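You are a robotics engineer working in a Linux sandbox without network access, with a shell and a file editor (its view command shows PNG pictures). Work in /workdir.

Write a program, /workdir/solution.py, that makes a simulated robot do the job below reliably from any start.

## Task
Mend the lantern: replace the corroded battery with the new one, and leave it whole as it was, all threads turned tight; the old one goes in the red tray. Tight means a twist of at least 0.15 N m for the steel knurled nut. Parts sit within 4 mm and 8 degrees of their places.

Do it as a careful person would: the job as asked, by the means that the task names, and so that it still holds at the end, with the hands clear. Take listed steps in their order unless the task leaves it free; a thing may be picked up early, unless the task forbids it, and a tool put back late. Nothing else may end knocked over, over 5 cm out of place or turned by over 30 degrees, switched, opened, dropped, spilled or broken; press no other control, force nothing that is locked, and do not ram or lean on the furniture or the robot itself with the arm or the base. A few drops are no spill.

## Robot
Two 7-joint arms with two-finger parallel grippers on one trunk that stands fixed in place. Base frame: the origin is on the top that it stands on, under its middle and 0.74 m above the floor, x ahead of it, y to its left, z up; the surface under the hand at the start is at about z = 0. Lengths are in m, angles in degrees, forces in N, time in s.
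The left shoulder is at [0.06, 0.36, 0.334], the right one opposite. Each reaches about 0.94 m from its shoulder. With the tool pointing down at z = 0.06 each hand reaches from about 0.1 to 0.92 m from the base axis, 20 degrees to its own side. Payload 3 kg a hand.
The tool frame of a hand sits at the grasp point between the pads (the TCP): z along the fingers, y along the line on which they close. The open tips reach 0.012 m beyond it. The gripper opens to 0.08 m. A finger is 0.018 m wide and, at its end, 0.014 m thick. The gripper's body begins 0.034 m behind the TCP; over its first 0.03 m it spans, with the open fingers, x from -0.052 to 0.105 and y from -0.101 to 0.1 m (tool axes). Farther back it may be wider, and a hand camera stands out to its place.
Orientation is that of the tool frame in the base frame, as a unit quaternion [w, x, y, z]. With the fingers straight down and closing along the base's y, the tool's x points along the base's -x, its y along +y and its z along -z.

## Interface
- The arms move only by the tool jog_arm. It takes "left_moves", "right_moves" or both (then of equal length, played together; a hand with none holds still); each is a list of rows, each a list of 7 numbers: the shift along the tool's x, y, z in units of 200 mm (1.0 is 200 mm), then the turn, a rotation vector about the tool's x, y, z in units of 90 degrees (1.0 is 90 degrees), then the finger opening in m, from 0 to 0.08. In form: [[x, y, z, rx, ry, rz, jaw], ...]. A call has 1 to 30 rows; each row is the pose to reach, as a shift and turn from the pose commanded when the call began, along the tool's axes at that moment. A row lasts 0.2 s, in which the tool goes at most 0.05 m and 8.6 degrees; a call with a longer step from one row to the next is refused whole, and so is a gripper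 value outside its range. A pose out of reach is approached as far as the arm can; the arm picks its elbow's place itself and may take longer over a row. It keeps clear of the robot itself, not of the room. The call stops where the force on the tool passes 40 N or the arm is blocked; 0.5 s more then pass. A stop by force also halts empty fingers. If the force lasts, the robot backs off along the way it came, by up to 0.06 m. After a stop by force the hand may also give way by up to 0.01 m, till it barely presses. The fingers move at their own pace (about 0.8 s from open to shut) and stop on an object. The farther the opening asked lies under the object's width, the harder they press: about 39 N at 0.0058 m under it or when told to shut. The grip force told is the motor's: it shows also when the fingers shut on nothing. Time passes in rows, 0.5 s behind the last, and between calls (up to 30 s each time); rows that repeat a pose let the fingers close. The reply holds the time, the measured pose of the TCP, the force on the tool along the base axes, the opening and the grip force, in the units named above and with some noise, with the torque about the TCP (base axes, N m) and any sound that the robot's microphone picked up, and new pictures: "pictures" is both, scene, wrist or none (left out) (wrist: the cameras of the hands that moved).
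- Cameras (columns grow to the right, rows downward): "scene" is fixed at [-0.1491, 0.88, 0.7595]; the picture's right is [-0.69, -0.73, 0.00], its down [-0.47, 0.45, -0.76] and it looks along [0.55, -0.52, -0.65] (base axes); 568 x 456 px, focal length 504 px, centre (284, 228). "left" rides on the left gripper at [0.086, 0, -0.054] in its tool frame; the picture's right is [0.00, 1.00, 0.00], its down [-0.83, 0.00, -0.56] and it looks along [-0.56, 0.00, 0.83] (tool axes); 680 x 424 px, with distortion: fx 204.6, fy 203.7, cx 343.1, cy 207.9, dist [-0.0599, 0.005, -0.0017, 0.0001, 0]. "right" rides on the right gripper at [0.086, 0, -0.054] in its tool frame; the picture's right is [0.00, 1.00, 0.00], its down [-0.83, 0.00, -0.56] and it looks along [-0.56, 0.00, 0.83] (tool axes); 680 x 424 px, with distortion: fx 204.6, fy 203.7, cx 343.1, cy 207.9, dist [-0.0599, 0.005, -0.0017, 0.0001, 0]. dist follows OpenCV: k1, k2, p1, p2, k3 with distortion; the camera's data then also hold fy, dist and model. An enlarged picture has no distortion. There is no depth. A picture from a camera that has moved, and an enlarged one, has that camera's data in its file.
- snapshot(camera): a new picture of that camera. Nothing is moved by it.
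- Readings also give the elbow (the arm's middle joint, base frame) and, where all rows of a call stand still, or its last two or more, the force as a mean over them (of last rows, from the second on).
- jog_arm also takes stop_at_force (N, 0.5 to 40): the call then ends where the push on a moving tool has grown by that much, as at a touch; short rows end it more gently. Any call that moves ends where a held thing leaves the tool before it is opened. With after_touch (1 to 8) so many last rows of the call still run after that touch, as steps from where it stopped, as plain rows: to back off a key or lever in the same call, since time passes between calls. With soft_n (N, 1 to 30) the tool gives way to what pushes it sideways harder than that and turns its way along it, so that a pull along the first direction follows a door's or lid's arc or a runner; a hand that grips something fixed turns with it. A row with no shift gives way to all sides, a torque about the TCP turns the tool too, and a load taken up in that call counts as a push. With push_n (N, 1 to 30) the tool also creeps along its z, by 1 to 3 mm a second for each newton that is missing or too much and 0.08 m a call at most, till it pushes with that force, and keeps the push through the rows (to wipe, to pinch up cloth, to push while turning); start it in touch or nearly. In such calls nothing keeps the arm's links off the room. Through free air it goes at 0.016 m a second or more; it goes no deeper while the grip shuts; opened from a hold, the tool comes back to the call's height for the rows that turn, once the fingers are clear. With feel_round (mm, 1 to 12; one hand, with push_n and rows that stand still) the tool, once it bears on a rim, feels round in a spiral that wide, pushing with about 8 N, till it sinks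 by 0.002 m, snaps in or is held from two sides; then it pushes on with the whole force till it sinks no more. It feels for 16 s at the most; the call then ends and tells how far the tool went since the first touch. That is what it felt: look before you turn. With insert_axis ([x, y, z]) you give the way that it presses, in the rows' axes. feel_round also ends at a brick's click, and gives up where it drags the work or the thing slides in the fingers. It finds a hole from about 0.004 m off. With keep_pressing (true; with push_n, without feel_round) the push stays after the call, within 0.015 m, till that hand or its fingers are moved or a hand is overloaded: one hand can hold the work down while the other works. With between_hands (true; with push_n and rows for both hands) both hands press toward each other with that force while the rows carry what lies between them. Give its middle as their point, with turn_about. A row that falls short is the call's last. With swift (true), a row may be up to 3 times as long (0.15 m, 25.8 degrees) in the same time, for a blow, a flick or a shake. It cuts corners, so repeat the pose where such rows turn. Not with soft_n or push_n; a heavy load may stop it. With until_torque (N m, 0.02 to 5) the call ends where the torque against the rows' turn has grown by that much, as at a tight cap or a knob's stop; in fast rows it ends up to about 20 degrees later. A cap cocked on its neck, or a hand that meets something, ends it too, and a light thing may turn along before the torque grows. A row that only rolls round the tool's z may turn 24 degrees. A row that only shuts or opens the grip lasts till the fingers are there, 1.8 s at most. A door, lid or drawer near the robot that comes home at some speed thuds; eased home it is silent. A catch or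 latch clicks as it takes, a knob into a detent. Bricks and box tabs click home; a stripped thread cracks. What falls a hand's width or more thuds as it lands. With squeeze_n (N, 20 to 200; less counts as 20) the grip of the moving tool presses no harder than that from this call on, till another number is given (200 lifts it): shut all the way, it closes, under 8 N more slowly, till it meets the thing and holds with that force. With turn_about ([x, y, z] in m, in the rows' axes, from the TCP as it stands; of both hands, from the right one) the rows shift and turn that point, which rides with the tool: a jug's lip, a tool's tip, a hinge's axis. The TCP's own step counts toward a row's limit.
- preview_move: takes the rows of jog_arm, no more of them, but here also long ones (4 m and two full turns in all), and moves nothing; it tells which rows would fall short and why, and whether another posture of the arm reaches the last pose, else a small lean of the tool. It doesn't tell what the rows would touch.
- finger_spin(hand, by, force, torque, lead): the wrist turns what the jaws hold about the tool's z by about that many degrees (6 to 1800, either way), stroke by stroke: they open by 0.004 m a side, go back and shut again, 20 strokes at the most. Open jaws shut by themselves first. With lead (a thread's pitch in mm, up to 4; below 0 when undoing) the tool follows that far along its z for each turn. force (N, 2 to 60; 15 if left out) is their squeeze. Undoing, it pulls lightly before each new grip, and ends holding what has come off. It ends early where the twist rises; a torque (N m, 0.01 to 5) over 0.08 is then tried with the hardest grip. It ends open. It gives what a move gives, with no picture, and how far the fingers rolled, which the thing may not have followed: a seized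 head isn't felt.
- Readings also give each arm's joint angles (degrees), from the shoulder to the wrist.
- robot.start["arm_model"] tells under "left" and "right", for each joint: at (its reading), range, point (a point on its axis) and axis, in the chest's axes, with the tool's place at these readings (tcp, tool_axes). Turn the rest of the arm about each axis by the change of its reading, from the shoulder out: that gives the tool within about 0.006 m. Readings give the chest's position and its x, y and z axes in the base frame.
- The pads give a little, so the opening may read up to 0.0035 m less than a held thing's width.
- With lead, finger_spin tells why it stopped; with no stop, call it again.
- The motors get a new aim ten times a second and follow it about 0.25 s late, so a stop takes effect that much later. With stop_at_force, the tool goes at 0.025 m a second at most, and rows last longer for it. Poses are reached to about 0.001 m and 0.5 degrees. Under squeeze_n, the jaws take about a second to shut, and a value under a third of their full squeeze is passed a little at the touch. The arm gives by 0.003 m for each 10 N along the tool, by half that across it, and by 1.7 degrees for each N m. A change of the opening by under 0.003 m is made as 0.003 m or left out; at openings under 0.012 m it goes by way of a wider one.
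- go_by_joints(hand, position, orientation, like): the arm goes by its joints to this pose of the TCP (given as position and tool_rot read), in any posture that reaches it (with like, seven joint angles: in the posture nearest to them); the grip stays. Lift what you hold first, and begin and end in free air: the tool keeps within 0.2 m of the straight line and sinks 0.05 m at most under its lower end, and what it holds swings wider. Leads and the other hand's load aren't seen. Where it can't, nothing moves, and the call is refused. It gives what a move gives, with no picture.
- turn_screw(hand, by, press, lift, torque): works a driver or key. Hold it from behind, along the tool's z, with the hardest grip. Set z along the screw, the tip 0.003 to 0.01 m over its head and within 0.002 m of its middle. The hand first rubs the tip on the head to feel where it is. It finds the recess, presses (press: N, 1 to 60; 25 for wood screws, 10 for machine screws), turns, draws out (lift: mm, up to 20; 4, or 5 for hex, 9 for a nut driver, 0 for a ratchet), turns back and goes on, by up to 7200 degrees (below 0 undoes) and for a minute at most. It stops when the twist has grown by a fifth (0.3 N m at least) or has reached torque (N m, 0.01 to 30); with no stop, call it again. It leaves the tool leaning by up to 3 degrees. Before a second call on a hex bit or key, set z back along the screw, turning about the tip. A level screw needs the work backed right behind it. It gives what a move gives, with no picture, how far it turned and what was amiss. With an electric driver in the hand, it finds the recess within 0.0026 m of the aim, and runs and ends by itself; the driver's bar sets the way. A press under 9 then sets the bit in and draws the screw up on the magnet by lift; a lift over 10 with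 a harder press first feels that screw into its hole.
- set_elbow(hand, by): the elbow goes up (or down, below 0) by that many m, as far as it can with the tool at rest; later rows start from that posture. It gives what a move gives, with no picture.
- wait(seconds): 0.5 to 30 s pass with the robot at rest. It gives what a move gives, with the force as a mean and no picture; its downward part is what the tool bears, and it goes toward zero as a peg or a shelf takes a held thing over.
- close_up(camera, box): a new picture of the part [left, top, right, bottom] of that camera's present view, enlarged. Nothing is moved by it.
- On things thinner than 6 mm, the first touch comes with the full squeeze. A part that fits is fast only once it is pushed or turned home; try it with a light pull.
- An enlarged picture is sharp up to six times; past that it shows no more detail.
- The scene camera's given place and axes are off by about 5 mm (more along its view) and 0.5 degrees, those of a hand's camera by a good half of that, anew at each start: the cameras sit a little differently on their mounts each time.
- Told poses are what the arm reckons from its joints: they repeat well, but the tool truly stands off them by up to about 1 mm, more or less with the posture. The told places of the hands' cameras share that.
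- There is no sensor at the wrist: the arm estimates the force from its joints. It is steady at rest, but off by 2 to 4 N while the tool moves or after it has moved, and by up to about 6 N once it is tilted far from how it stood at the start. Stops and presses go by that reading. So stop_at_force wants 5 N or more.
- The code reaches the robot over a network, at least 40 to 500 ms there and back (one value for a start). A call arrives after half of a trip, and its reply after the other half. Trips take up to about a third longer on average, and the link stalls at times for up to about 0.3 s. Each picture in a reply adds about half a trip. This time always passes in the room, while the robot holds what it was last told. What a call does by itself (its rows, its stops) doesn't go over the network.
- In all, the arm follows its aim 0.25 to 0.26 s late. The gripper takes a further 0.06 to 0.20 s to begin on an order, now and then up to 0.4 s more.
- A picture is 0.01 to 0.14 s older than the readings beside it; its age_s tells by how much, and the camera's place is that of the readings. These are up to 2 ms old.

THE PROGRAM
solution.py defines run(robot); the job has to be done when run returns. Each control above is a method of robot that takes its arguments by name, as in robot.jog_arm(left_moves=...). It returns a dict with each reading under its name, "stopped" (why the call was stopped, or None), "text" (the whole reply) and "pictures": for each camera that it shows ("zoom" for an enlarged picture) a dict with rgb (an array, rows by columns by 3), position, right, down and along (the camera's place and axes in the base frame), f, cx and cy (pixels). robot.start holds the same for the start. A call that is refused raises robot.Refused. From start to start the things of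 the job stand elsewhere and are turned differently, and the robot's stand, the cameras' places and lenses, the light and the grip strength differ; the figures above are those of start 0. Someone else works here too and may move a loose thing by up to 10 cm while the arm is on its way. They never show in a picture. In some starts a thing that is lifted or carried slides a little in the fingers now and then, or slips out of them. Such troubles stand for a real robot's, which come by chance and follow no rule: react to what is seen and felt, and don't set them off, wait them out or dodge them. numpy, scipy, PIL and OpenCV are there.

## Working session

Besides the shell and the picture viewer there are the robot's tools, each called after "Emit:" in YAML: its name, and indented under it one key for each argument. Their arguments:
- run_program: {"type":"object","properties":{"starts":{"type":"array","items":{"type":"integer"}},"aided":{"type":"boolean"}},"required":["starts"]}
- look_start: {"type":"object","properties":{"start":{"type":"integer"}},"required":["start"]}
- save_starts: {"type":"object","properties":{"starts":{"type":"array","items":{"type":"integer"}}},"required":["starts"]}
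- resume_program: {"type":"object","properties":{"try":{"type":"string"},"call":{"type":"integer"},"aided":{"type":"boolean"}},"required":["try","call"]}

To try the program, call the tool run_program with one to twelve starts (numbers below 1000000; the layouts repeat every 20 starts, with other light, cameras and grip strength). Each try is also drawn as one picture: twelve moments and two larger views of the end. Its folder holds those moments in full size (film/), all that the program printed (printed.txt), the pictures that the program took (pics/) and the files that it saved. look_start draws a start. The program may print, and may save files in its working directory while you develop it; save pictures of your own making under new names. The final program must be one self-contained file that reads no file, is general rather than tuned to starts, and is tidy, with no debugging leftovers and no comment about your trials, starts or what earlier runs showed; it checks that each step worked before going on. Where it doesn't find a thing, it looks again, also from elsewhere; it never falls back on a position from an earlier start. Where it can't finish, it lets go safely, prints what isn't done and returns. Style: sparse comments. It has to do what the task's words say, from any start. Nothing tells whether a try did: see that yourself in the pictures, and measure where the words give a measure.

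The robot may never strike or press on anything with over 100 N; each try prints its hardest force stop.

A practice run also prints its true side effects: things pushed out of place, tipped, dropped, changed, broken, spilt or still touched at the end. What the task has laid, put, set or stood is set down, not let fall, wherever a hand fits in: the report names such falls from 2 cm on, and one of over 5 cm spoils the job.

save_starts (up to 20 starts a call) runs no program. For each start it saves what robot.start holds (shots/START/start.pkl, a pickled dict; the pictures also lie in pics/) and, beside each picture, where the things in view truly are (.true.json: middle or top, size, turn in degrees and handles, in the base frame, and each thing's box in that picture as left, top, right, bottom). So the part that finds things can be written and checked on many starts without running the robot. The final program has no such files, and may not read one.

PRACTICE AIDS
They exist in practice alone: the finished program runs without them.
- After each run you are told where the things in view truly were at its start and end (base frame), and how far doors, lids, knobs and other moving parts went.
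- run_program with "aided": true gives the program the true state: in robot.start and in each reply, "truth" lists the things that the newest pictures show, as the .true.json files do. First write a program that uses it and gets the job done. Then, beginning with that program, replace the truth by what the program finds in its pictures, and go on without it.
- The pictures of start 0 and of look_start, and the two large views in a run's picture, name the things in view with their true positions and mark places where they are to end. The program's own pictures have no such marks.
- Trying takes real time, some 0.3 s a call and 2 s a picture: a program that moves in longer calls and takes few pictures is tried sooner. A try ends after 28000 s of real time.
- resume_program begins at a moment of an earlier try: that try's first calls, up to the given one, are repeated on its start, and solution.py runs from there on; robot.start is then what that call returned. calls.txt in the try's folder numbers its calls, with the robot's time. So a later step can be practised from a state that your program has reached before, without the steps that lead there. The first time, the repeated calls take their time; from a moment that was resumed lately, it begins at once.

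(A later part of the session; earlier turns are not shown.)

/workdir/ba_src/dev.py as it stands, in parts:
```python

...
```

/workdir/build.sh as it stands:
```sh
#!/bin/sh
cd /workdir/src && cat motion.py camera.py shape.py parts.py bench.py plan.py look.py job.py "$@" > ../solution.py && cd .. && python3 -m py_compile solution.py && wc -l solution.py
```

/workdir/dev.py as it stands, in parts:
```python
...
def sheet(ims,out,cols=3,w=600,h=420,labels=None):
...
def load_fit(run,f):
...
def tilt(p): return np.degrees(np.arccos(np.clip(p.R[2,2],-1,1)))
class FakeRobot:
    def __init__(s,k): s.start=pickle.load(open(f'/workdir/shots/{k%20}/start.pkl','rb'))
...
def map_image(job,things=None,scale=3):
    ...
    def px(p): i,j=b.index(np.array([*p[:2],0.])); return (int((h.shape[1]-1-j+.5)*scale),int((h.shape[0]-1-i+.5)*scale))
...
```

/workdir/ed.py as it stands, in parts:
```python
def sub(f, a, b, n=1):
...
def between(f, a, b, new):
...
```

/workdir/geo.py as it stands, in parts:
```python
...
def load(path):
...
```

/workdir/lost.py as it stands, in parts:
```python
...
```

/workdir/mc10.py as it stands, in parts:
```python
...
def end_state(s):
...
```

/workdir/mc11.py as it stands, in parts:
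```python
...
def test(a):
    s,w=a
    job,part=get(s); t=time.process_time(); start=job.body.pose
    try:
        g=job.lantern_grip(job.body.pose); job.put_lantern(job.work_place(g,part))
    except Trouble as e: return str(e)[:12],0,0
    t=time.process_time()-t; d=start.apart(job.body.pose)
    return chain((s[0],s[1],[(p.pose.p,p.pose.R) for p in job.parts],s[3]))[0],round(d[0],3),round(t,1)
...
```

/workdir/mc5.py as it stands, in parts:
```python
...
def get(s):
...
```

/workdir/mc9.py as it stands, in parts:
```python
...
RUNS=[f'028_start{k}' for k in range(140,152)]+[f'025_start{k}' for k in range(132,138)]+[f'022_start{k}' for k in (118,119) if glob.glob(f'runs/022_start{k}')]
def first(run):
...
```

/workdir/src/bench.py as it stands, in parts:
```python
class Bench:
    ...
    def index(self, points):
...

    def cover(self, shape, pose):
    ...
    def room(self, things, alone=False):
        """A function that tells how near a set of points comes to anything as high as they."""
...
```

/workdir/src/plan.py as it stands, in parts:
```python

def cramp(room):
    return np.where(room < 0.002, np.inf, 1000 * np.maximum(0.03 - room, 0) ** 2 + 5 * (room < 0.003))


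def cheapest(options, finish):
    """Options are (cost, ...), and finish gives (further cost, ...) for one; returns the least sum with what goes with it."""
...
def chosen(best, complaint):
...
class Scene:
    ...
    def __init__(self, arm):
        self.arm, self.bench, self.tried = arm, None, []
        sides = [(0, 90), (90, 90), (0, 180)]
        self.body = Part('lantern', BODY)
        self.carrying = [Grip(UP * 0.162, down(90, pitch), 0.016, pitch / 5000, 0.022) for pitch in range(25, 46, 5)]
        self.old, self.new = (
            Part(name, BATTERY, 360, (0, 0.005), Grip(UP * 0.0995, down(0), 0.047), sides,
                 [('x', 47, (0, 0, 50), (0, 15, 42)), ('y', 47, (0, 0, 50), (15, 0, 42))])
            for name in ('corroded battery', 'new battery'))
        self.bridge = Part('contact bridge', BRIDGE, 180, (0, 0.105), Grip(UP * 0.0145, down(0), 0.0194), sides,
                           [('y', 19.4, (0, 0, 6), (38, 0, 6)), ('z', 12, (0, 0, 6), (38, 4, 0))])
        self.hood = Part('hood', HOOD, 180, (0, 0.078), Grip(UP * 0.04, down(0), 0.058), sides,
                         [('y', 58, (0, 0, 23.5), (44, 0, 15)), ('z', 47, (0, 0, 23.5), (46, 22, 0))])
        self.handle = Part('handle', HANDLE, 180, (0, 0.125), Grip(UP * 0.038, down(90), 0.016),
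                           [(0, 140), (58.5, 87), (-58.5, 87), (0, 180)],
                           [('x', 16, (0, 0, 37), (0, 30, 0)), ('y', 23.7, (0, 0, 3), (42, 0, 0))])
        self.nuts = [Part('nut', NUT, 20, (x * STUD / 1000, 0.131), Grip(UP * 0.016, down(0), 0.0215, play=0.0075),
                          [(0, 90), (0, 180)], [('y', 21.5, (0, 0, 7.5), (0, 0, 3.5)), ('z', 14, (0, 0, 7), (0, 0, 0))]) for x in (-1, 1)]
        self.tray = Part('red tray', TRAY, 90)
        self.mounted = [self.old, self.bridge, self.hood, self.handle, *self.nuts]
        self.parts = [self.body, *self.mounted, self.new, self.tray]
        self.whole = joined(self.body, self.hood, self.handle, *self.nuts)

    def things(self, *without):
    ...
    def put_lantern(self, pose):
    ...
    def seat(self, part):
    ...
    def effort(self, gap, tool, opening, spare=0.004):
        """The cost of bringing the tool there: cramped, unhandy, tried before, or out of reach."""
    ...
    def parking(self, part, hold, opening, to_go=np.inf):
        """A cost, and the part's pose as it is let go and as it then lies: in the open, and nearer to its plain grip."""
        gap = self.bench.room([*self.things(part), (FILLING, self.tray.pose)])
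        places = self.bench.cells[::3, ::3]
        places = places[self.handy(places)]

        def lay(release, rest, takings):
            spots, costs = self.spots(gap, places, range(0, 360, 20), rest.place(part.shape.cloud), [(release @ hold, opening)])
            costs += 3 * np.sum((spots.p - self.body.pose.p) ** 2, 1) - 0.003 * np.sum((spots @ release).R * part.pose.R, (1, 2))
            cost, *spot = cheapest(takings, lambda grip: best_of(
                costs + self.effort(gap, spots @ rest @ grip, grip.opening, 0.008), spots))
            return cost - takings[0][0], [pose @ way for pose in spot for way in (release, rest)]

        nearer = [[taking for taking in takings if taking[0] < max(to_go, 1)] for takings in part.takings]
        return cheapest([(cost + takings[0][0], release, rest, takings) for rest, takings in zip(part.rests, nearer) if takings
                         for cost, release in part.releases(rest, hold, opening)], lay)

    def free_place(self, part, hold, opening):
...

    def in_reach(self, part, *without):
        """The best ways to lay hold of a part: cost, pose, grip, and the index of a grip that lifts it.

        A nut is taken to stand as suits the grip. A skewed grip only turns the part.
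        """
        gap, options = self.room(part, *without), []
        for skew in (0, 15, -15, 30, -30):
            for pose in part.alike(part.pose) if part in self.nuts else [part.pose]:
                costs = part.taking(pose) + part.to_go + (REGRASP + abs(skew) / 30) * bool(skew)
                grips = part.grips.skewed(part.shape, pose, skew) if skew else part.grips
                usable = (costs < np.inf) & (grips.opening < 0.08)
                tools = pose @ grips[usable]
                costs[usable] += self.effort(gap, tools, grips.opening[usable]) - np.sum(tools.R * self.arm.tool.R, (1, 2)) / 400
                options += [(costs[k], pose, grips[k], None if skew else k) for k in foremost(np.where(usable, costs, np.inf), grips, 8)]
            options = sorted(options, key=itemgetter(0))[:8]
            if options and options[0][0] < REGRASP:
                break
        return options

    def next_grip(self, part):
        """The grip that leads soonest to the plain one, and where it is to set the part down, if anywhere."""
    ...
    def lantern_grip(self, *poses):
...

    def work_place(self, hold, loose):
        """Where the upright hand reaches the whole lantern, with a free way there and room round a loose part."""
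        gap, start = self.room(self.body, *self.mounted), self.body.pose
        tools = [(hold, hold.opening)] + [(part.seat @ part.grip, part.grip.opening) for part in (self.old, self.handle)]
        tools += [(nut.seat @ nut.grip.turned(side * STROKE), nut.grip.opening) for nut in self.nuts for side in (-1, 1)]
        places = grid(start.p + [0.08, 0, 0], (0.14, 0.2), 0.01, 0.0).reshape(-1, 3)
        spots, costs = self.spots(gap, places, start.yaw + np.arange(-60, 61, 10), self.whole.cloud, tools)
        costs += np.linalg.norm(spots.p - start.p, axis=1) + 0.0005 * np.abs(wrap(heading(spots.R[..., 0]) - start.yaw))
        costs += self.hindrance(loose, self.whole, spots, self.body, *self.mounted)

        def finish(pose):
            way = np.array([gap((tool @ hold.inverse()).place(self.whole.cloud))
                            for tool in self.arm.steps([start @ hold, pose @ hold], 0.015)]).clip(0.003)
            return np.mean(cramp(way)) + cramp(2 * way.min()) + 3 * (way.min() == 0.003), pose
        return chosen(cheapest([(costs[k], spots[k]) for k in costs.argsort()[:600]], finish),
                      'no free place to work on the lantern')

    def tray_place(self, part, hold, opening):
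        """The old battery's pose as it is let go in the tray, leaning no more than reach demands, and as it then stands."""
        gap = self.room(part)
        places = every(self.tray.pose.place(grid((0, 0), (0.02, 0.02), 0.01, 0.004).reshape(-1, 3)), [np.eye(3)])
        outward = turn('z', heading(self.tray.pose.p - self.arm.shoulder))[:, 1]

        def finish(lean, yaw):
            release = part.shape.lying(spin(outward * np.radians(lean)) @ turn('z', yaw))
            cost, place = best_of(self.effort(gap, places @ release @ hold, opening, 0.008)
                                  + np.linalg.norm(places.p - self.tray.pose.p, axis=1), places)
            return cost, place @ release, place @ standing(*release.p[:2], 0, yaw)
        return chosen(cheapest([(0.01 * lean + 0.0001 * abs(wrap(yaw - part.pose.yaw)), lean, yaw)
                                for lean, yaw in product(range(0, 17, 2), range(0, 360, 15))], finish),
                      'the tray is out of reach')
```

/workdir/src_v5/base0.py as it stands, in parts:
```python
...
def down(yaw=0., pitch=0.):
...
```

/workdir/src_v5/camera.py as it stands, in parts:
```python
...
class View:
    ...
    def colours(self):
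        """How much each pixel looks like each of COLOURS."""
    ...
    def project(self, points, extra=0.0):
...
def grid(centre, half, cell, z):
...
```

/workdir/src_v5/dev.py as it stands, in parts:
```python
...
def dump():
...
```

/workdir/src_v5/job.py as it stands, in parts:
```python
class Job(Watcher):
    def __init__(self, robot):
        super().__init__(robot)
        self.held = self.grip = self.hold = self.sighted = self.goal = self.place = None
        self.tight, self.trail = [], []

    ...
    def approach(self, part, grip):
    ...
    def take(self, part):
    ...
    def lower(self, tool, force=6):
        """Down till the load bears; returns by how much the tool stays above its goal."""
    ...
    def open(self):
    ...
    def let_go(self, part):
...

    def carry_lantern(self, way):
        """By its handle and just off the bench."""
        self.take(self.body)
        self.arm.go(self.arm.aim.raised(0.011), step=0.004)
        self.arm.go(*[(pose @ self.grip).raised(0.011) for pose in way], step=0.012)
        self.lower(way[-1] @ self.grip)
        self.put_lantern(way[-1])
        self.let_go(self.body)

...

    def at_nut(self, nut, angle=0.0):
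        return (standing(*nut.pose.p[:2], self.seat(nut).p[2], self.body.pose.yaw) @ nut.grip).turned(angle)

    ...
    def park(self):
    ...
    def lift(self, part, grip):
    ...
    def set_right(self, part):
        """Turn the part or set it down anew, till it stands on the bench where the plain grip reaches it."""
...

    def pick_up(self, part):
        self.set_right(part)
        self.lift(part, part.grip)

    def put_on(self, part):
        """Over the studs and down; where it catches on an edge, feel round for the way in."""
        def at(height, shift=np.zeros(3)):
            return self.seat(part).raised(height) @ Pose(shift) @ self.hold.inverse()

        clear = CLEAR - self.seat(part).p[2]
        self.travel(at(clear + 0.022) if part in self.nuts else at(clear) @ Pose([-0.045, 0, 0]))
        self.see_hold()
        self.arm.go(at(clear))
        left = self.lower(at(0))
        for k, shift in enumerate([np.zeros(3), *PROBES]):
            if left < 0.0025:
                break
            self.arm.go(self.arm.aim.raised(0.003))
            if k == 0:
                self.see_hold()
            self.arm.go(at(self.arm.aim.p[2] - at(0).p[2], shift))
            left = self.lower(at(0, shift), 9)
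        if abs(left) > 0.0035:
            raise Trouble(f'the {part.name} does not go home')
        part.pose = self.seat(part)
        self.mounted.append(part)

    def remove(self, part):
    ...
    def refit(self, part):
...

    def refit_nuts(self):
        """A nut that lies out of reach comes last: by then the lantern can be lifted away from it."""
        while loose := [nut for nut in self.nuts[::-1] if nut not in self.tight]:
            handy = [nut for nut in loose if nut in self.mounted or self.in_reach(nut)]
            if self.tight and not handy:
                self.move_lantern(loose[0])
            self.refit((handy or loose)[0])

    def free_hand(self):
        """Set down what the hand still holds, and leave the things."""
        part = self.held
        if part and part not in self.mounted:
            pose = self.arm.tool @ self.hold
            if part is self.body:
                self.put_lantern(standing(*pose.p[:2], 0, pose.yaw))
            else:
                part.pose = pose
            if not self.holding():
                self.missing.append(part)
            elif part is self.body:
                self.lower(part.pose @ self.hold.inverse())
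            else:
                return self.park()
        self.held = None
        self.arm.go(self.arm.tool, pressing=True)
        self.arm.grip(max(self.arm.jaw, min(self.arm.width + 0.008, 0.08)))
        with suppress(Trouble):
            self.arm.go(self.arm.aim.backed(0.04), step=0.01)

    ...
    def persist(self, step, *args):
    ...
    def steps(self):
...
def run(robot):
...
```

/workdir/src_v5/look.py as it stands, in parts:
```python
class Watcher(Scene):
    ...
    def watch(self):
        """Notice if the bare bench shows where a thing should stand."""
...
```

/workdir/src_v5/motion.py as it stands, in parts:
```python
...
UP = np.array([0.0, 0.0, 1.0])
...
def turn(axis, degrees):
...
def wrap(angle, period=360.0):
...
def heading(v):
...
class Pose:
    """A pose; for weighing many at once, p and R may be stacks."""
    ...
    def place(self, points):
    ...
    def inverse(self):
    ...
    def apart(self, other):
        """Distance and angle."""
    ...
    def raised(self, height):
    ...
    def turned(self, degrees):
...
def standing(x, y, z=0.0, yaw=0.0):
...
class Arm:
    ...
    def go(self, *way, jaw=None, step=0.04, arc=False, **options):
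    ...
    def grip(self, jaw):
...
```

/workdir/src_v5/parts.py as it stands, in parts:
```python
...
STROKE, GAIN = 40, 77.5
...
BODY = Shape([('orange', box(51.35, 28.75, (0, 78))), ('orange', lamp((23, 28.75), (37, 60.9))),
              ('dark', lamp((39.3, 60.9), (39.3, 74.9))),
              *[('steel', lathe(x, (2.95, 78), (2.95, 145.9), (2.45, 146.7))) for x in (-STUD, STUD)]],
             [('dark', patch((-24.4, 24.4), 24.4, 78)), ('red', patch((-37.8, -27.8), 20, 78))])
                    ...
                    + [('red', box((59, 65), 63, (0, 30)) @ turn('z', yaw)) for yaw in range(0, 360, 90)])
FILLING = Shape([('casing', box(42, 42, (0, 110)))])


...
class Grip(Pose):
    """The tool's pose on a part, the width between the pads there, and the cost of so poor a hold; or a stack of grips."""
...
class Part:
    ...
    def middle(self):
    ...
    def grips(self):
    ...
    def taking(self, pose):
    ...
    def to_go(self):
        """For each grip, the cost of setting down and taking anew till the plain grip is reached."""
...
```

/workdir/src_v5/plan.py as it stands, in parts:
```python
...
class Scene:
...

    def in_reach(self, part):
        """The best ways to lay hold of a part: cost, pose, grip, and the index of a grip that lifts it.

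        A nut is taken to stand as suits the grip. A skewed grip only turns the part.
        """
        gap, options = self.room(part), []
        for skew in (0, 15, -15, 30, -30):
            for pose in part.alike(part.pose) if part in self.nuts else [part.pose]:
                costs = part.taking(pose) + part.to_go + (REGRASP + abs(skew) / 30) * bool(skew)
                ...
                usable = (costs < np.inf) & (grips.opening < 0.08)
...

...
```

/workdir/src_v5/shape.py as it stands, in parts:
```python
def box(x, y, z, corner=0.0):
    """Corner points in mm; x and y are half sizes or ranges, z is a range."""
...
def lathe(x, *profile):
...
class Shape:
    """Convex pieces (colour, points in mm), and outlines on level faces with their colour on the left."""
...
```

View /workdir/v/m.png

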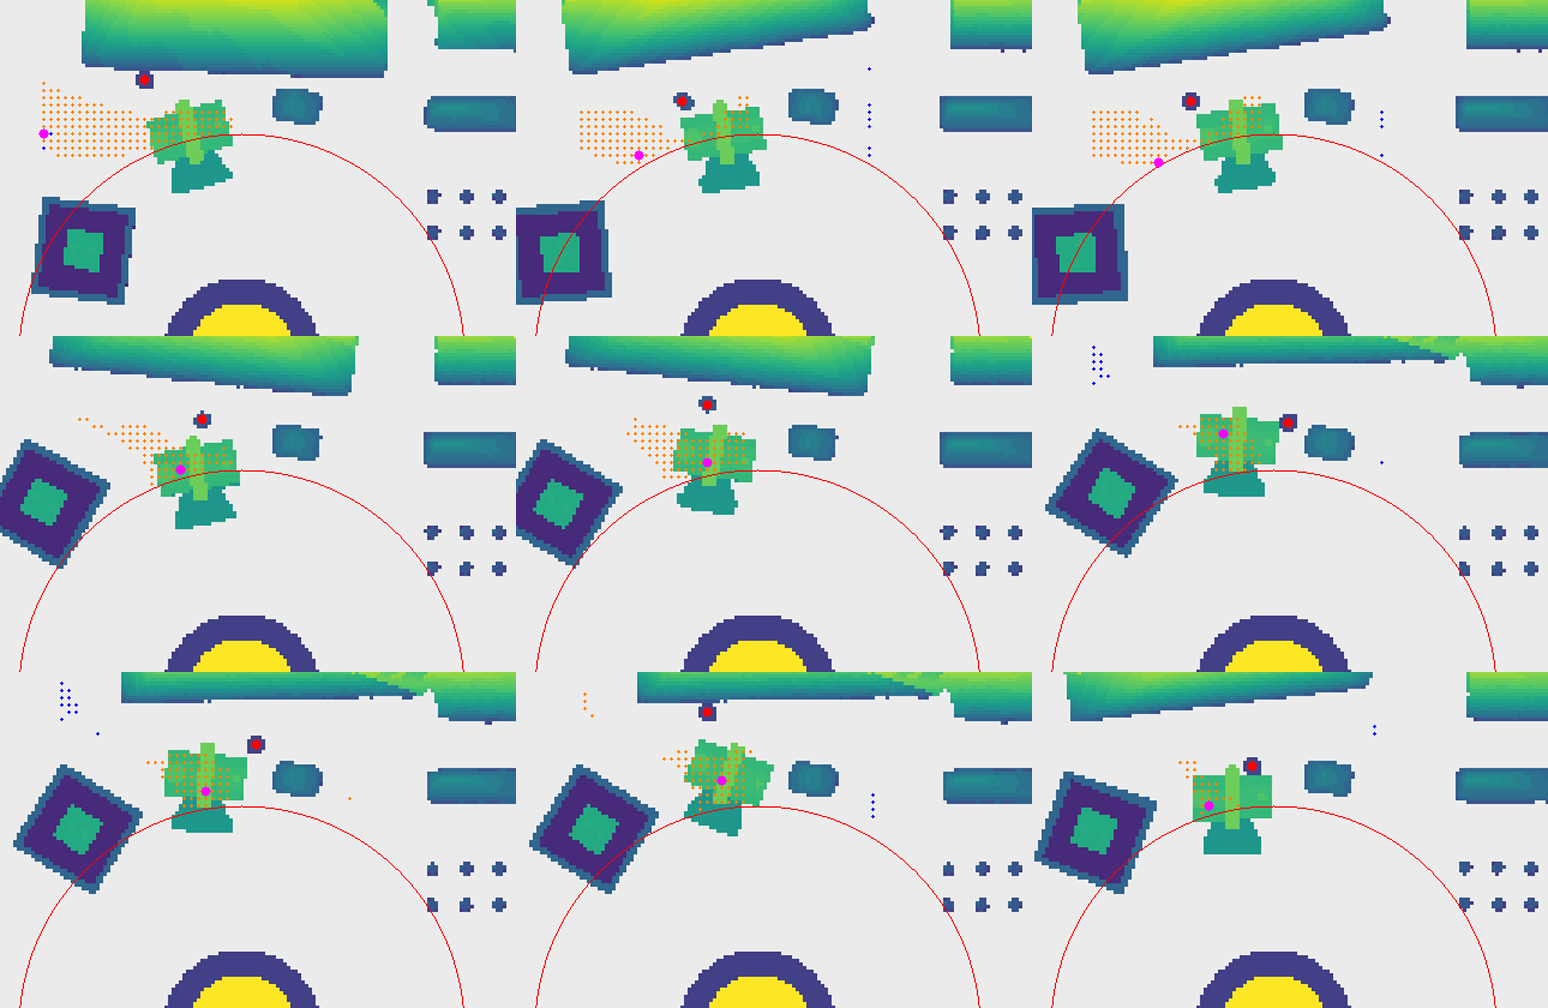

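```bash
cd /workdir && cp src_v5/plan.py src_v5/bench.py src/ && python3 - <<'E'
from ed import *
between('plan.py','''    def work_place(self, hold, loose):''','''    def tray_place(''','''    def lantern_place(self, hold, loose, aside):
        """A place with a free way there and room round a loose part; unless aside, the upright hand reaches all of the lantern."""
        gap, start = self.room(self.body, *self.mounted), self.body.pose
        tools = [(hold, hold.opening)]
        if not aside:
            tools += [(part.seat @ part.grip, part.grip.opening) for part in (self.old, self.handle)]
            tools += [(nut.seat @ nut.grip.turned(side * STROKE), nut.grip.opening) for nut in self.nuts for side in (-1, 1)]
        places = grid(start.p + [-0.08 if aside else 0.08, 0, 0], (0.14, 0.2), 0.01, 0.0).reshape(-1, 3)
        spots, costs = self.spots(gap, places, start.yaw + np.arange(-60, 61, 10), self.whole.cloud, tools)
        beside = np.linalg.norm((spots.place(BODY.corners) - loose.middle)[..., :2], axis=-1).min(-1)
        costs += np.linalg.norm(spots.p - start.p, axis=1) + 0.0005 * np.abs(wrap(heading(spots.R[..., 0]) - start.yaw))
        costs += 50 * np.maximum((ASIDE[0] if aside else 0.12) - beside, 0) ** 2

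        def finish(pose):
            way = np.array([gap((tool @ hold.inverse()).place(self.whole.cloud))
                            for tool in self.arm.steps([start @ hold, pose @ hold], 0.015)]).clip(0.003)
            return np.mean(cramp(way)) + cramp(2 * way.min()) + 3 * (way.min() == 0.003), pose
        return chosen(cheapest([(costs[k], spots[k]) for k in costs.argsort()[:600]], finish), 'no free place for the lantern')

''')
sub('plan.py','''def cramp(room):''','''ASIDE = [0.2]
def cramp(room):''')
E
sed -i 's/s,w=a$/s,w=a; dev.ASIDE[0]=w/; s/job.work_place(g,part)/job.lantern_place(g,part,True)/' mc11.py; time OMP_NUM_THREADS=1 timeout 570 python3 mc11.py 0.2 0.3
```

```text
0.2 Counter({'ok1': 8, 'ok3': 8, 'ok2': 5, 'ok0': 3, 'reach0': 1, 'ok4': 1}) move 0.16234615384615386 cpu 1.1 [3]
0.3 Counter({'ok3': 10, 'ok1': 8, 'ok2': 5, 'ok0': 3}) move 0.23319230769230764 cpu 1.2 []
real	1m45.965s
user	3m5.368s
sys	0m19.079s
```

```bash
cd /workdir && python3 - <<'E'
from ed import *
sub('plan.py','ASIDE = [0.2]\n','')
sub('plan.py','ASIDE[0] if aside','0.25 if aside')
sub('plan.py','spots.place(BODY.corners)','spots.place(BODY.cloud)')
sub('plan.py','''    def in_reach(self, part):''','''    def in_reach(self, part, *without):''')
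sub('plan.py','''        gap, options = self.room(part), []''','''        gap, options = self.room(part, *without), []''')
sub('plan.py','''self.arm, self.bench, self.tried = arm, None, []''','''self.arm, self.bench, self.tried, self.kept_free = arm, None, [], []''')
sub('plan.py','''(FILLING, self.tray.pose)])''','''(FILLING, self.tray.pose), *self.kept_free])''')
sub('parts.py','''FILLING = Shape([('casing', box(42, 42, (0, 110)))])''','''FILLING = Shape([('casing', box(42, 42, (0, 110)))])
CLEARING = Shape([('casing', lathe(0, (120, 0), (120, 1)))])''')
between('job.py','''    def carry_lantern(self, way):''','''    def at_nut(''','''    def carry_lantern(self, pose):
        """By its handle and just off the bench."""
        self.take(self.body)
        self.arm.go(self.arm.aim.raised(0.011), step=0.004)
        self.arm.go((pose @ self.grip).raised(0.011), step=0.012)
        self.lower(pose @ self.grip)
        self.put_lantern(pose)
        self.let_go(self.body)

    def move_lantern(self, loose, aside=False):
        self.approach(self.body, self.lantern_grip(self.body.pose))
        self.watch()
        self.home = self.home or self.body.pose
        self.carry_lantern(self.lantern_place(self.grip, loose, aside))

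    def return_lantern(self, pose=None):
        pose = pose or self.home
        self.approach(self.body, self.lantern_grip(self.body.pose, pose))
        self.carry_lantern(pose)

''')
sub('job.py','''self.goal = self.place = None
        self.tight, self.trail = [], []''','''self.goal = self.place = self.home = None
        self.tight = []''')
sub('job.py','''    def pick_up(self, part):
        self.set_right(part)
        self.lift(part, part.grip)
''','''    def shift(self, part):
        self.set_right(part)
        self.lift(part, part.grip)
        self.park()

    def make_way(self, part):
        """Move off what keeps the hand from a part; the lantern can be lifted once a nut holds its handle."""
        if self.tight:
            place = self.body.pose
            self.kept_free = [(self.whole, place)]
            self.persist(self.move_lantern, part, True)
            self.persist(self.shift, part)
            return self.persist(self.return_lantern, place)
        for other in (self.hood, self.handle, self.new, self.bridge, *self.nuts):
            if other not in (part, *self.mounted) and self.in_reach(part, other) and self.in_reach(other):
                self.kept_free = [(CLEARING, standing(*part.middle[:2]))]
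                return self.shift(other)

    def pick_up(self, part):
        if not self.in_reach(part):
            self.make_way(part)
        self.kept_free = []
        self.set_right(part)
        self.lift(part, part.grip)
''')
between('job.py','''    def refit_nuts(self):''','''    def free_hand(''','''    def refit_nuts(self):
        while loose := [nut for nut in self.nuts[::-1] if nut not in self.tight]:
            handy = [nut for nut in loose if nut in self.mounted or self.in_reach(nut)]
            self.refit((handy or loose)[0])

''')
E
cat mc7.py | head -30; cat mc9.py
```

```text
from mc5 import *
def way_out(self, part, verbose=False):
    gap, gap_all = self.room(part), self.room()
    shifts = np.array([turn('z', yaw)[:, 0] * length for yaw in range(0, 360, 15) for length in (0.03, 0.06, 0.1, 0.15, 0.2)])
    way = [every(part.pose.p + k * shifts, [part.pose.R]) for k in np.linspace(0.2, 1, 5)]
    costs = np.min([cost + self.effort(gap, way[-1] @ grip, grip.opening, 0.008) for cost, grip in part.choice(part.pose)], 0)
    costs += np.sum([np.minimum(cramp(gap(pose.place(part.shape.cloud))), 5) for pose in way], 0) + 10 * np.linalg.norm(shifts, axis=1)
    def finish(shift):
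        turns = [down(heading(shift) + side + skew, pitch) for side in range(0, 360, 90) for skew in SKEW for pitch in range(-50, 51, 10)]
        behind = np.arange(0.02, 0.081, 0.01)[:, None] * shift / np.linalg.norm(shift)
        tools = every(part.middle * [1, 1, 0] - behind + UP * 0.018, turns)
        cost = self.effort(gap_all, tools, 0.0) + 1 + tools.R[:, 2, 2] + 10 * np.linalg.norm(tools.p - part.middle, axis=1)
        tools, cost = tools[cost < np.inf], cost[cost < np.inf]
        if not len(cost): return np.inf, None, None
        push = shift * min(1, STEP / np.linalg.norm(shift))
        cost += np.max([self.effort(gap, Pose(tools.p + k * push, tools.R), 0.0) for k in (0.33, 0.67, 1)], 0)
        return *best_of(cost, tools), push
    return cheapest(zip(costs, shifts), finish)
SKEW=(-20,0,20); STEP=0.07
def trial(s):
    job,part=get(s); t=time.process_time()
    for n in range(5):
        if job.best_grip(part): return 'ok%d'%n,time.process_time()-t
        best=way_out(job,part)
        if best[0]==np.inf: return 'stuck%d'%n,time.process_time()-t
        part.pose=Pose(best[2])@part.pose
        h=np.max([job.bench.height,*[job.bench.cover(*t_) for t_ in job.things(part)]],0)
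        if np.sum((job.bench.cover(part.shape,part.pose)>0)&(h>0.005))>3: return 'bump',0
    return 'loop',0
if __name__=='__main__':
from mc5 import *
import mc5
RUNS=[f'028_start{k}' for k in range(140,152)]+[f'025_start{k}' for k in range(132,138)]+[f'022_start{k}' for k in (118,119) if glob.glob(f'runs/022_start{k}')]
def first(run):
    F=pickle.load(open(f'runs/{run}/fits.pkl','rb'))
    f=next(f for f in F if f['by']=='see' and f['shape']=='NUT' and len(f['others'])==8)
    poses=[(p,R) for _,p,R in f['others']]; poses.insert(5,f['out']); return run,5,poses,(1,2,3,4,5,6)
def drops(job,part,rng,n=6):
    keep=part.pose; h=np.max([job.bench.height,*[job.bench.cover(*t) for t in job.things(part)]],0); out=[]
    while len(out)<n:
        rest=part.rests[rng.integers(1,3) if part is job.new else 0 if rng.random()<0.35 else rng.integers(1,len(part.rests))]
        part.pose=standing(*(keep.p[:2]+rng.normal(0,0.035,2)),0,rng.uniform(0,360))@rest
        if np.any(h[job.bench.cover(part.shape,part.pose)>0]>0): continue
        o=job.in_reach(part); out.append((o[0][0]-(part.taking(part.pose)+part.to_go).min()) if o else np.inf)
    part.pose=keep; return out
def play(a):
    run,w=a; dev.OPEN=w; job,_=get(first(run)); rng=np.random.default_rng(1); res=[]; where=[]
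    for part in (*job.nuts,job.handle,job.hood,job.bridge):
        part.pose=job.free_place(part,part.grip,part.grip.opening)[1]; job.mounted.remove(part); res.append(drops(job,part,rng)); where.append(part.pose.p[:2])
    job.old.pose=job.tray_place(job.old,job.old.grip,job.old.grip.opening)[1]; job.mounted.remove(job.old); n=0
    while True:
        g,place=job.next_grip(job.new)
        if g is job.new.grip: break
        job.new.pose=place[1]; n+=1
    res.append(drops(job,job.new,rng)); where.append(job.new.pose.p[:2])
    return res,where,n,float(job.effort(job.room(job.new),job.new.pose@g,g.opening)),map_image(job,scale=2)[0]
if __name__=='__main__':
    for w in map(float,sys.argv[1:]):
        O=Pool(2).map(play,[(r,w) for r in RUNS]); R=np.array([o[0] for o in O])
        print(w,'unreach',np.isinf(R).mean((0,2)).round(2),np.isinf(R).mean().round(3),'hard',(R>3).mean().round(3),'regrasps',[o[2] for o in O],'eff',max(o[3] for o in O),flush=True)
        sheet([o[4][30:,:] for o in O],f'v/open{int(w)}.png',4,442,260)
```

```bash
cd /workdir && cat > mc12.py <<'E'
from mc10 import *
import mc5
def lift(self,part,grip): self.held,self.grip,self.hold=part,grip,grip.inverse(); self.place=part.pose,part.pose; self.log.append('L'+part.name[:2])
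def set_down(self,rel,rest): self.held.pose=rest; self.held=None
def square_up(self,part,g):
    tool=part.pose@g; y=tool.R[:,1]; self.tried.append(tool); self.log.append('K')
    sk=min((0,15,-15,30,-30),key=lambda k:-max(np.abs((turn('z',k)@part.pose.R).T@y))if part not in self.nuts or abs((part.pose.R.T@y)[2])>0.7 else abs((turn('z',k)@part.pose.R)[:,2]@y))
    c=Pose(tool.p); part.pose=c.turned(sk)@c.inverse()@part.pose
def approach(self,part,grip): self.grip=grip
def carry_lantern(self,pose): self.put_lantern(pose); self.log.append('ML')
for f in (lift,set_down,square_up,approach,carry_lantern): setattr(Job,f.__name__,f)
Job.examine=lambda *a:True; Job.watch=Job.recover=lambda *a:None
def test(s):
    job,part=get(s); job.log=[]; job.tried=[]; job.home=job.body.pose; job.kept_free=[]; t=time.process_time()
    if s[1] in (5,6): job.tight=[job.parts[11-s[1]]]
    for k in range(2):
        try: job.pick_up(part); return 'ok',part.name,job.log,round(time.process_time()-t)
        except Trouble as e: r=str(e)
    return r,part.name,job.log,round(time.process_time()-t)
if __name__=='__main__':
    bad,T=pickle.load(open('B10.pkl','rb'))
    L=[s for s in bad if s[1] not in (5,6)]+[end_state(s) for s in bad if s[1] in (5,6)][::2]
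    for r in Pool(2).imap(test,L): print(*r,flush=True)
E
time OMP_NUM_THREADS=1 timeout 570 python3 mc12.py
```

```text
the hood is out of reach hood [] 2
the contact bridge is out of reach contact bridge [] 3
the new battery is out of reach new battery [] 2
the handle is out of reach handle [] 1
the contact bridge does not come to stand contact bridge ['K', 'K', 'K', 'K', 'Lco', 'Lco', 'Lco', 'Lco', 'Lco', 'Lco', 'Lco', 'Lco', 'Lco', 'Lco', 'Lco', 'Lco'] 29
the contact bridge is out of reach contact bridge [] 3
the new battery does not come to stand new battery ['Lne', 'Lne', 'Lne', 'Lne', 'Lne', 'Lne', 'Lne', 'Lne', 'Lne', 'Lne', 'Lne', 'Lne', 'Lne', 'Lne', 'Lne', 'Lne'] 89
the new battery does not come to stand new battery ['Lne', 'Lne', 'Lne', 'Lne', 'Lne', 'Lne', 'Lne', 'Lne', 'Lne', 'Lne', 'Lne', 'Lne', 'Lne', 'Lne', 'Lne', 'Lne'] 44
the handle is out of reach handle [] 0
the contact bridge is out of reach contact bridge [] 2
the new battery does not come to stand new battery ['Lne', 'Lne', 'Lne', 'Lne', 'Lne', 'Lne', 'Lne', 'Lne', 'Lne', 'Lne', 'Lne', 'Lne', 'Lne', 'Lne', 'Lne', 'Lne'] 44
ok nut ['ML', 'Lnu', 'Lnu', 'ML', 'Lnu'] 5
ok nut ['ML', 'Lnu', 'Lnu', 'Lnu', 'Lnu', 'ML', 'Lnu'] 9multiprocessing.pool.RemoteTraceback: 
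"""
Traceback (most recent call last):
  File "<string>", line 376, in persist
  File "<string>", line 255, in shift
  File "<string>", line 242, in set_right
  File "<string>", line 152, in next_grip
  File "<string>", line 24, in chosen
dev.Trouble: the nut is out of reach

During handling of the above exception, another exception occurred:

Traceback (most recent call last):
  File "/workdir/mc12.py", line 17, in test
    try: job.pick_up(part); return 'ok',part.name,job.log,round(time.process_time()-t)
         ~~~~~~~~~~~^^^^^^
  File "<string>", line 274, in pick_up
  File "<string>", line 265, in make_way
  File "<string>", line 377, in persist
AttributeError: 'FakeRobot' object has no attribute 'Refused'
"""

The above exception was the direct cause of the following exception:

Traceback (most recent call last):
  File "/workdir/mc12.py", line 23, in <module>
    for r in Pool(2).imap(test,L): print(*r,flush=True)
             ~~~~~~~~~~~~^^^^^^^^
AttributeError: 'FakeRobot' object has no attribute 'Refused'

real	2m5.540s
user	3m57.875s
sys	0m10.469s
```

```bash
cd /workdir && sed -i "s/^class FakeRobot:/class FakeRobot:\n    class Refused(Exception): pass/" dev.py && cat > t20.py <<'E'
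from mc12 import *
bad,T=pickle.load(open('B10.pkl','rb')); L=[s for s in bad if s[1] not in (5,6)]
def go(i):
    job,part=get(L[i]); job.log=[]; job.tried=[]; out=[]; im,px=map_image(job)
    for n in range(7):
        g,place=job.next_grip(part)
        if g is part.grip: break
        which=lambda p:int(np.argmax([r.R[2]@p.R[2] for r in part.rests]))
        if place:
            k=np.argmin(np.abs(part.grips.p-g.p).sum(1)+np.abs(part.grips.R-g.R).sum((1,2)))
            out.append('%d r%d->r%d togo %.1f take %.1f eff %.1f | park %.1f at %s yaw %.0f tip %.0f'%(i,which(part.pose),which(place[1]),part.to_go[k],part.taking(part.pose)[k],job.effort(job.room(part),part.pose@g,g.opening),job.parking(part,g,g.opening,part.to_go[k])[0],place[1].p[:2].round(3),place[1].yaw,place[0].apart(place[1])[1])+str([round(float(o[0]),1) for o in job.in_reach(part)])); part.pose=place[1]
        else: square_up(job,part,g); out.append('K')
        cv2.putText(im,str(n),px(part.middle),0,0.5,(255,0,0))
    return out,im
if __name__=='__main__':
    R=Pool(2).map(go,[4,6,7,10])
    for o,_ in R: print('\n'.join(o))
    sheet([r[1][60:400] for r in R],'v/m.png',2,663,340)
E
time OMP_NUM_THREADS=1 python3 t20.py
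```

```text
K
K
K
K
4 r2->r2 togo 12.7 take 0.4 eff 0.2 | park 12.3 at [0.479 0.161] yaw 10 tip 30[13.3, 13.4, 13.4, 13.5, 14.2, 14.4, 16.9, 16.9]
4 r2->r1 togo 10.1 take 0.5 eff 0.3 | park 8.2 at [0.429 0.65 ] yaw 0 tip 0[10.9, 13.2, 13.4, 13.4, 13.4, 14.4, 17.2, 18.7]
4 r1->r1 togo 4.8 take 0.0 eff 0.0 | park 4.6 at [0.341 0.256] yaw 40 tip 0[4.8, 4.9, 5.6, 7.4, 7.6, 7.6, 7.6, 7.6]
6 r3->r3 togo 9.4 take 0.1 eff 0.0 | park 9.1 at [0.315 0.275] yaw 180 tip 0[9.0, 9.1, 9.1, 9.2, 9.2, 9.2, 9.5, 9.5]
6 r3->r3 togo 9.4 take 0.1 eff 0.0 | park 9.1 at [0.315 0.275] yaw 180 tip 0[9.0, 9.0, 9.1, 9.1, 9.2, 9.2, 9.5, 9.5]
6 r3->r3 togo 9.4 take 0.1 eff 0.0 | park 9.1 at [0.315 0.275] yaw 180 tip 0[9.0, 9.0, 9.1, 9.1, 9.2, 9.2, 9.5, 9.5]
6 r3->r3 togo 9.4 take 0.1 eff 0.0 | park 9.1 at [0.315 0.275] yaw 180 tip 0[9.0, 9.0, 9.1, 9.1, 9.2, 9.2, 9.5, 9.5]
6 r3->r3 togo 9.4 take 0.1 eff 0.0 | park 9.1 at [0.315 0.275] yaw 180 tip 0[9.0, 9.0, 9.1, 9.1, 9.2, 9.2, 9.5, 9.5]
6 r3->r3 togo 9.4 take 0.1 eff 0.0 | park 9.1 at [0.315 0.275] yaw 180 tip 0[9.0, 9.0, 9.1, 9.1, 9.2, 9.2, 9.5, 9.5]
6 r3->r3 togo 9.4 take 0.1 eff 0.0 | park 9.1 at [0.315 0.275] yaw 180 tip 0[9.0, 9.0, 9.1, 9.1, 9.2, 9.2, 9.5, 9.5]
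7 r3->r3 togo 11.5 take 0.1 eff 0.0 | park 9.2 at [0.315 0.26 ] yaw -140 tip 0[9.5, 9.9, 10.2, 10.3, 11.0, 11.5, 11.6, 11.7]
7 r3->r3 togo 11.5 take 0.1 eff 0.0 | park 9.2 at [0.315 0.26 ] yaw -140 tip 0[9.0, 9.1, 9.4, 11.6, 11.8, 11.9, 12.3, 12.5]
7 r3->r3 togo 11.5 take 0.1 eff 0.0 | park 9.2 at [0.315 0.26 ] yaw -140 tip 0[9.0, 9.1, 9.4, 11.6, 11.8, 11.9, 12.3, 12.5]
7 r3->r3 togo 11.5 take 0.1 eff 0.0 | park 9.2 at [0.315 0.26 ] yaw -140 tip 0[9.0, 9.1, 9.4, 11.6, 11.8, 11.9, 12.3, 12.5]
7 r3->r3 togo 11.5 take 0.1 eff 0.0 | park 9.2 at [0.315 0.26 ] yaw -140 tip 0[9.0, 9.1, 9.4, 11.6, 11.8, 11.9, 12.3, 12.5]
7 r3->r3 togo 11.5 take 0.1 eff 0.0 | park 9.2 at [0.315 0.26 ] yaw -140 tip 0[9.0, 9.1, 9.4, 11.6, 11.8, 11.9, 12.3, 12.5]
7 r3->r3 togo 11.5 take 0.1 eff 0.0 | park 9.2 at [0.315 0.26 ] yaw -140 tip 0[9.0, 9.1, 9.4, 11.6, 11.8, 11.9, 12.3, 12.5]
10 r3->r3 togo 11.7 take 0.2 eff 0.5 | park 9.1 at [0.315 0.275] yaw 20 tip 0[11.1, 11.1, 12.4, 12.5, 12.9, 12.9, 13.0, 13.0]
10 r3->r3 togo 11.7 take 0.1 eff 0.0 | park 9.1 at [0.315 0.275] yaw 20 tip 0[9.0, 9.1, 9.1, 9.5, 10.6, 11.7, 11.8, 11.8]
10 r3->r3 togo 11.7 take 0.1 eff 0.0 | park 9.1 at [0.315 0.275] yaw 20 tip 0[9.0, 9.1, 9.1, 9.5, 10.6, 11.7, 11.8, 11.8]
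10 r3->r3 togo 11.7 take 0.1 eff 0.0 | park 9.1 at [0.315 0.275] yaw 20 tip 0[9.0, 9.1, 9.1, 9.5, 10.6, 11.7, 11.8, 11.8]
10 r3->r3 togo 11.7 take 0.1 eff 0.0 | park 9.1 at [0.315 0.275] yaw 20 tip 0[9.0, 9.1, 9.1, 9.5, 10.6, 11.7, 11.8, 11.8]
10 r3->r3 togo 11.7 take 0.1 eff 0.0 | park 9.1 at [0.315 0.275] yaw 20 tip 0[9.0, 9.1, 9.1, 9.5, 10.6, 11.7, 11.8, 11.8]
10 r3->r3 togo 11.7 take 0.1 eff 0.0 | park 9.1 at [0.315 0.275] yaw 20 tip 0[9.0, 9.1, 9.1, 9.5, 10.6, 11.7, 11.8, 11.8]
real	0m57.321s
user	1m37.389s
sys	0m3.475s
```

View /workdir/v/m.png

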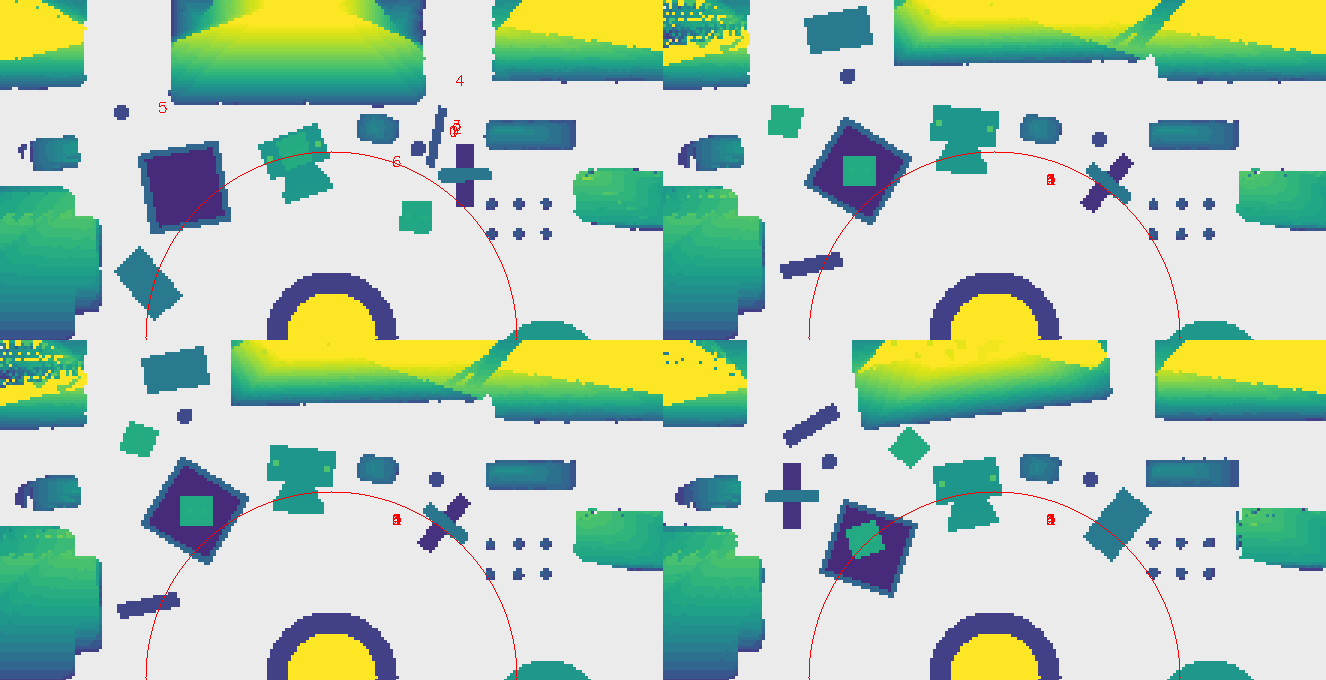

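```bash
cd /workdir && python3 - <<'E'
from ed import *
sub('plan.py','Grip(UP * 0.0995, down(0), 0.047), sides,','Grip(UP * 0.0995, down(0), 0.047), sides[:2],')
E
cat > mc13.py <<'E'
from mc12 import *
import mc12
from mc9 import first, RUNS
def play(run):
    job,_=get(first(run)); rng=np.random.default_rng(int(run[-3:])); job.tried=[]; job.kept_free=[]; bad=[]; n=0
    def drops(part,m):
        nonlocal n
        keep=part.pose; h=np.max([job.bench.height,*[job.bench.cover(*t) for t in job.things(part)]],0); got=0
        while got<m:
            rest=part.rests[rng.integers(1,3) if part is job.new else 0 if rng.random()<0.35 else rng.integers(1,len(part.rests))]
            part.pose=standing(*(keep.p[:2]+rng.normal(0,0.035,2)),0,rng.uniform(0,360))@rest
            if np.any(h[job.bench.cover(part.shape,part.pose)>0]>0): continue
            got+=1; n+=1
            if not job.in_reach(part): bad.append((run,job.parts.index(part),[(p.pose.p,p.pose.R) for p in job.parts],[job.parts.index(p) for p in job.mounted]))
        part.pose=keep
    for part in (*job.nuts,job.handle,job.hood,job.bridge):
        part.pose=job.free_place(part,part.grip,part.grip.opening)[1]; job.mounted.remove(part)
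    job.old.pose=job.tray_place(job.old,job.old.grip,job.old.grip.opening)[1]; job.mounted.remove(job.old); job.log=[]
    job.set_right(job.new)
    for part in (job.new,job.bridge,job.hood,job.handle,*job.nuts[::-1]):
        drops(part,6); part.pose=job.seat(part); job.mounted.append(part)
    return n,bad
if __name__=='__main__':
    P=Pool(2); O=P.map(play,RUNS); bad=[b for _,B in O for b in B]; print(sum(n for n,_ in O),len(bad),flush=True); pickle.dump(bad,open('B13.pkl','wb'))
    for s,r in zip(bad,P.imap(mc12.test,bad)): print(s[0],s[2][s[1]][0][:2].round(2),*r,flush=True)
E
time OMP_NUM_THREADS=1 timeout 575 python3 mc13.py
```

```text
648 27
028_start140 [0.06 0.64] the handle is out of reach handle [] 1
028_start140 [0.12 0.71] the handle is out of reach handle [] 0
028_start141 [0.46 0.45] the hood is out of reach hood [] 1
028_start142 [0.43 0.45] the new battery is out of reach new battery [] 2
028_start142 [0.44 0.46] the new battery is out of reach new battery [] 2
028_start145 [0.32 0.51] the handle is out of reach handle [] 0
028_start145 [0.29 0.48] the handle is out of reach handle [] 0
028_start145 [0.28 0.53] the handle is out of reach handle [] 0
028_start146 [0.4  0.53] ok nut ['ML', 'Lnu', 'Lnu', 'Lnu', 'ML', 'Lnu'] 5
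028_start147 [0.57 0.14] the contact bridge is out of reach contact bridge [] 2
028_start148 [0.44 0.5 ] the contact bridge is out of reach contact bridge [] 2
028_start149 [0.34 0.26] ok nut ['ML', 'Lnu', 'Lnu', 'Lnu', 'ML', 'Lnu'] 4
028_start151 [0.46 0.5 ] the contact bridge is out of reach contact bridge [] 2
028_start151 [0.48 0.15] the hood is out of reach hood [] 1
028_start151 [0.11 0.66] the handle is out of reach handle [] 0
028_start151 [0.06 0.73] the handle is out of reach handle [] 1
028_start151 [0.36 0.29] ok nut ['ML', 'K', 'Lnu', 'Lnu', 'Lnu', 'ML', 'Lnu'] 5
025_start132 [0.53 0.15] the hood is out of reach hood [] 1
025_start132 [0.54 0.19] the hood is out of reach hood [] 1
025_start132 [0.42 0.73] the handle is out of reach handle [] 0
025_start134 [0.3  0.52] the new battery is out of reach new battery [] 2
025_start134 [0.47 0.53] the handle is out of reach handle [] 0
025_start135 [0.44 0.62] the handle is out of reach handle [] 0
025_start136 [0.46 0.16] the handle is out of reach handle [] 0
025_start137 [0.46 0.51] the new battery is out of reach new battery [] 2
025_start137 [0.46 0.52] the new battery is out of reach new battery [] 2
025_start137 [0.41 0.5 ] the new battery is out of reach new battery [] 2
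real	1m59.741s
user	3m41.841s
sys	0m11.102s
```

```bash
cd /workdir && python3 - <<'E'
from ed import *
sub('parts.py','''
CLEARING = Shape([('casing', lathe(0, (120, 0), (120, 1)))])''','')
sub('plan.py','''    def in_reach(self, part, *without):''','''    def in_reach(self, part):''')
sub('plan.py','''        gap, options = self.room(part, *without), []''','''        gap, options = self.room(part), []''')
between('job.py','''    def shift(self, part):''','''    def put_on(''','''    def pick_up(self, part):
        self.set_right(part)
        self.lift(part, part.grip)

    def shift(self, part):
        self.pick_up(part)
        self.park()

''')
between('job.py','''    def refit_nuts(self):''','''    def free_hand(''','''    def fetch(self, nut):
        """Stand the lantern aside for as long as it takes to get a nut out from beside it."""
        place = self.body.pose
        self.kept_free = [(self.whole, place)]
        self.persist(self.move_lantern, nut, True)
        with suppress(Trouble):
            self.persist(self.shift, nut)
        self.persist(self.return_lantern, place)

    def refit_nuts(self):
        """A nut that lies out of reach comes last: by then the other holds the handle on."""
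        while loose := [nut for nut in self.nuts[::-1] if nut not in self.tight]:
            handy = [nut for nut in loose if nut in self.mounted or self.in_reach(nut)]
            if self.tight and not handy:
                self.fetch(loose[0])
            self.refit((handy or loose)[0])

''')
E
cat > t21.py <<'E'
from lost import *
# brightness of battery faces against the bench
rows=[]; ims=[]; labels=[]
for run in sorted(glob.glob('runs/029_*')):
    F=[f for f in pickle.load(open(run+'/fits.pkl','rb')) if f['shape']=='BATTERY' and f['share']>0.6 and f['by']=='see']
    for f in F:
        S,P,V,O=load_fit(run,f); v=V[0]; level=v.smooth.mean(2); b=np.average(level,weights=v.colours[-2]+1e-6)
        uv=v.project(P.place(S.corners)); lo=np.maximum(uv.min(0)-25,0).astype(int); hi=(uv.max(0)+25).astype(int)
        ims.append(v.rgb[lo[1]:hi[1],lo[0]:hi[0]].astype(np.uint8)); labels.append('%s %d b%.0f'%(run[-3:],f['call'],b))
print(len(ims)); sheet(ims,'v/m.png',9,190,170,labels)
E
python3 t21.py
```

```text
35
```

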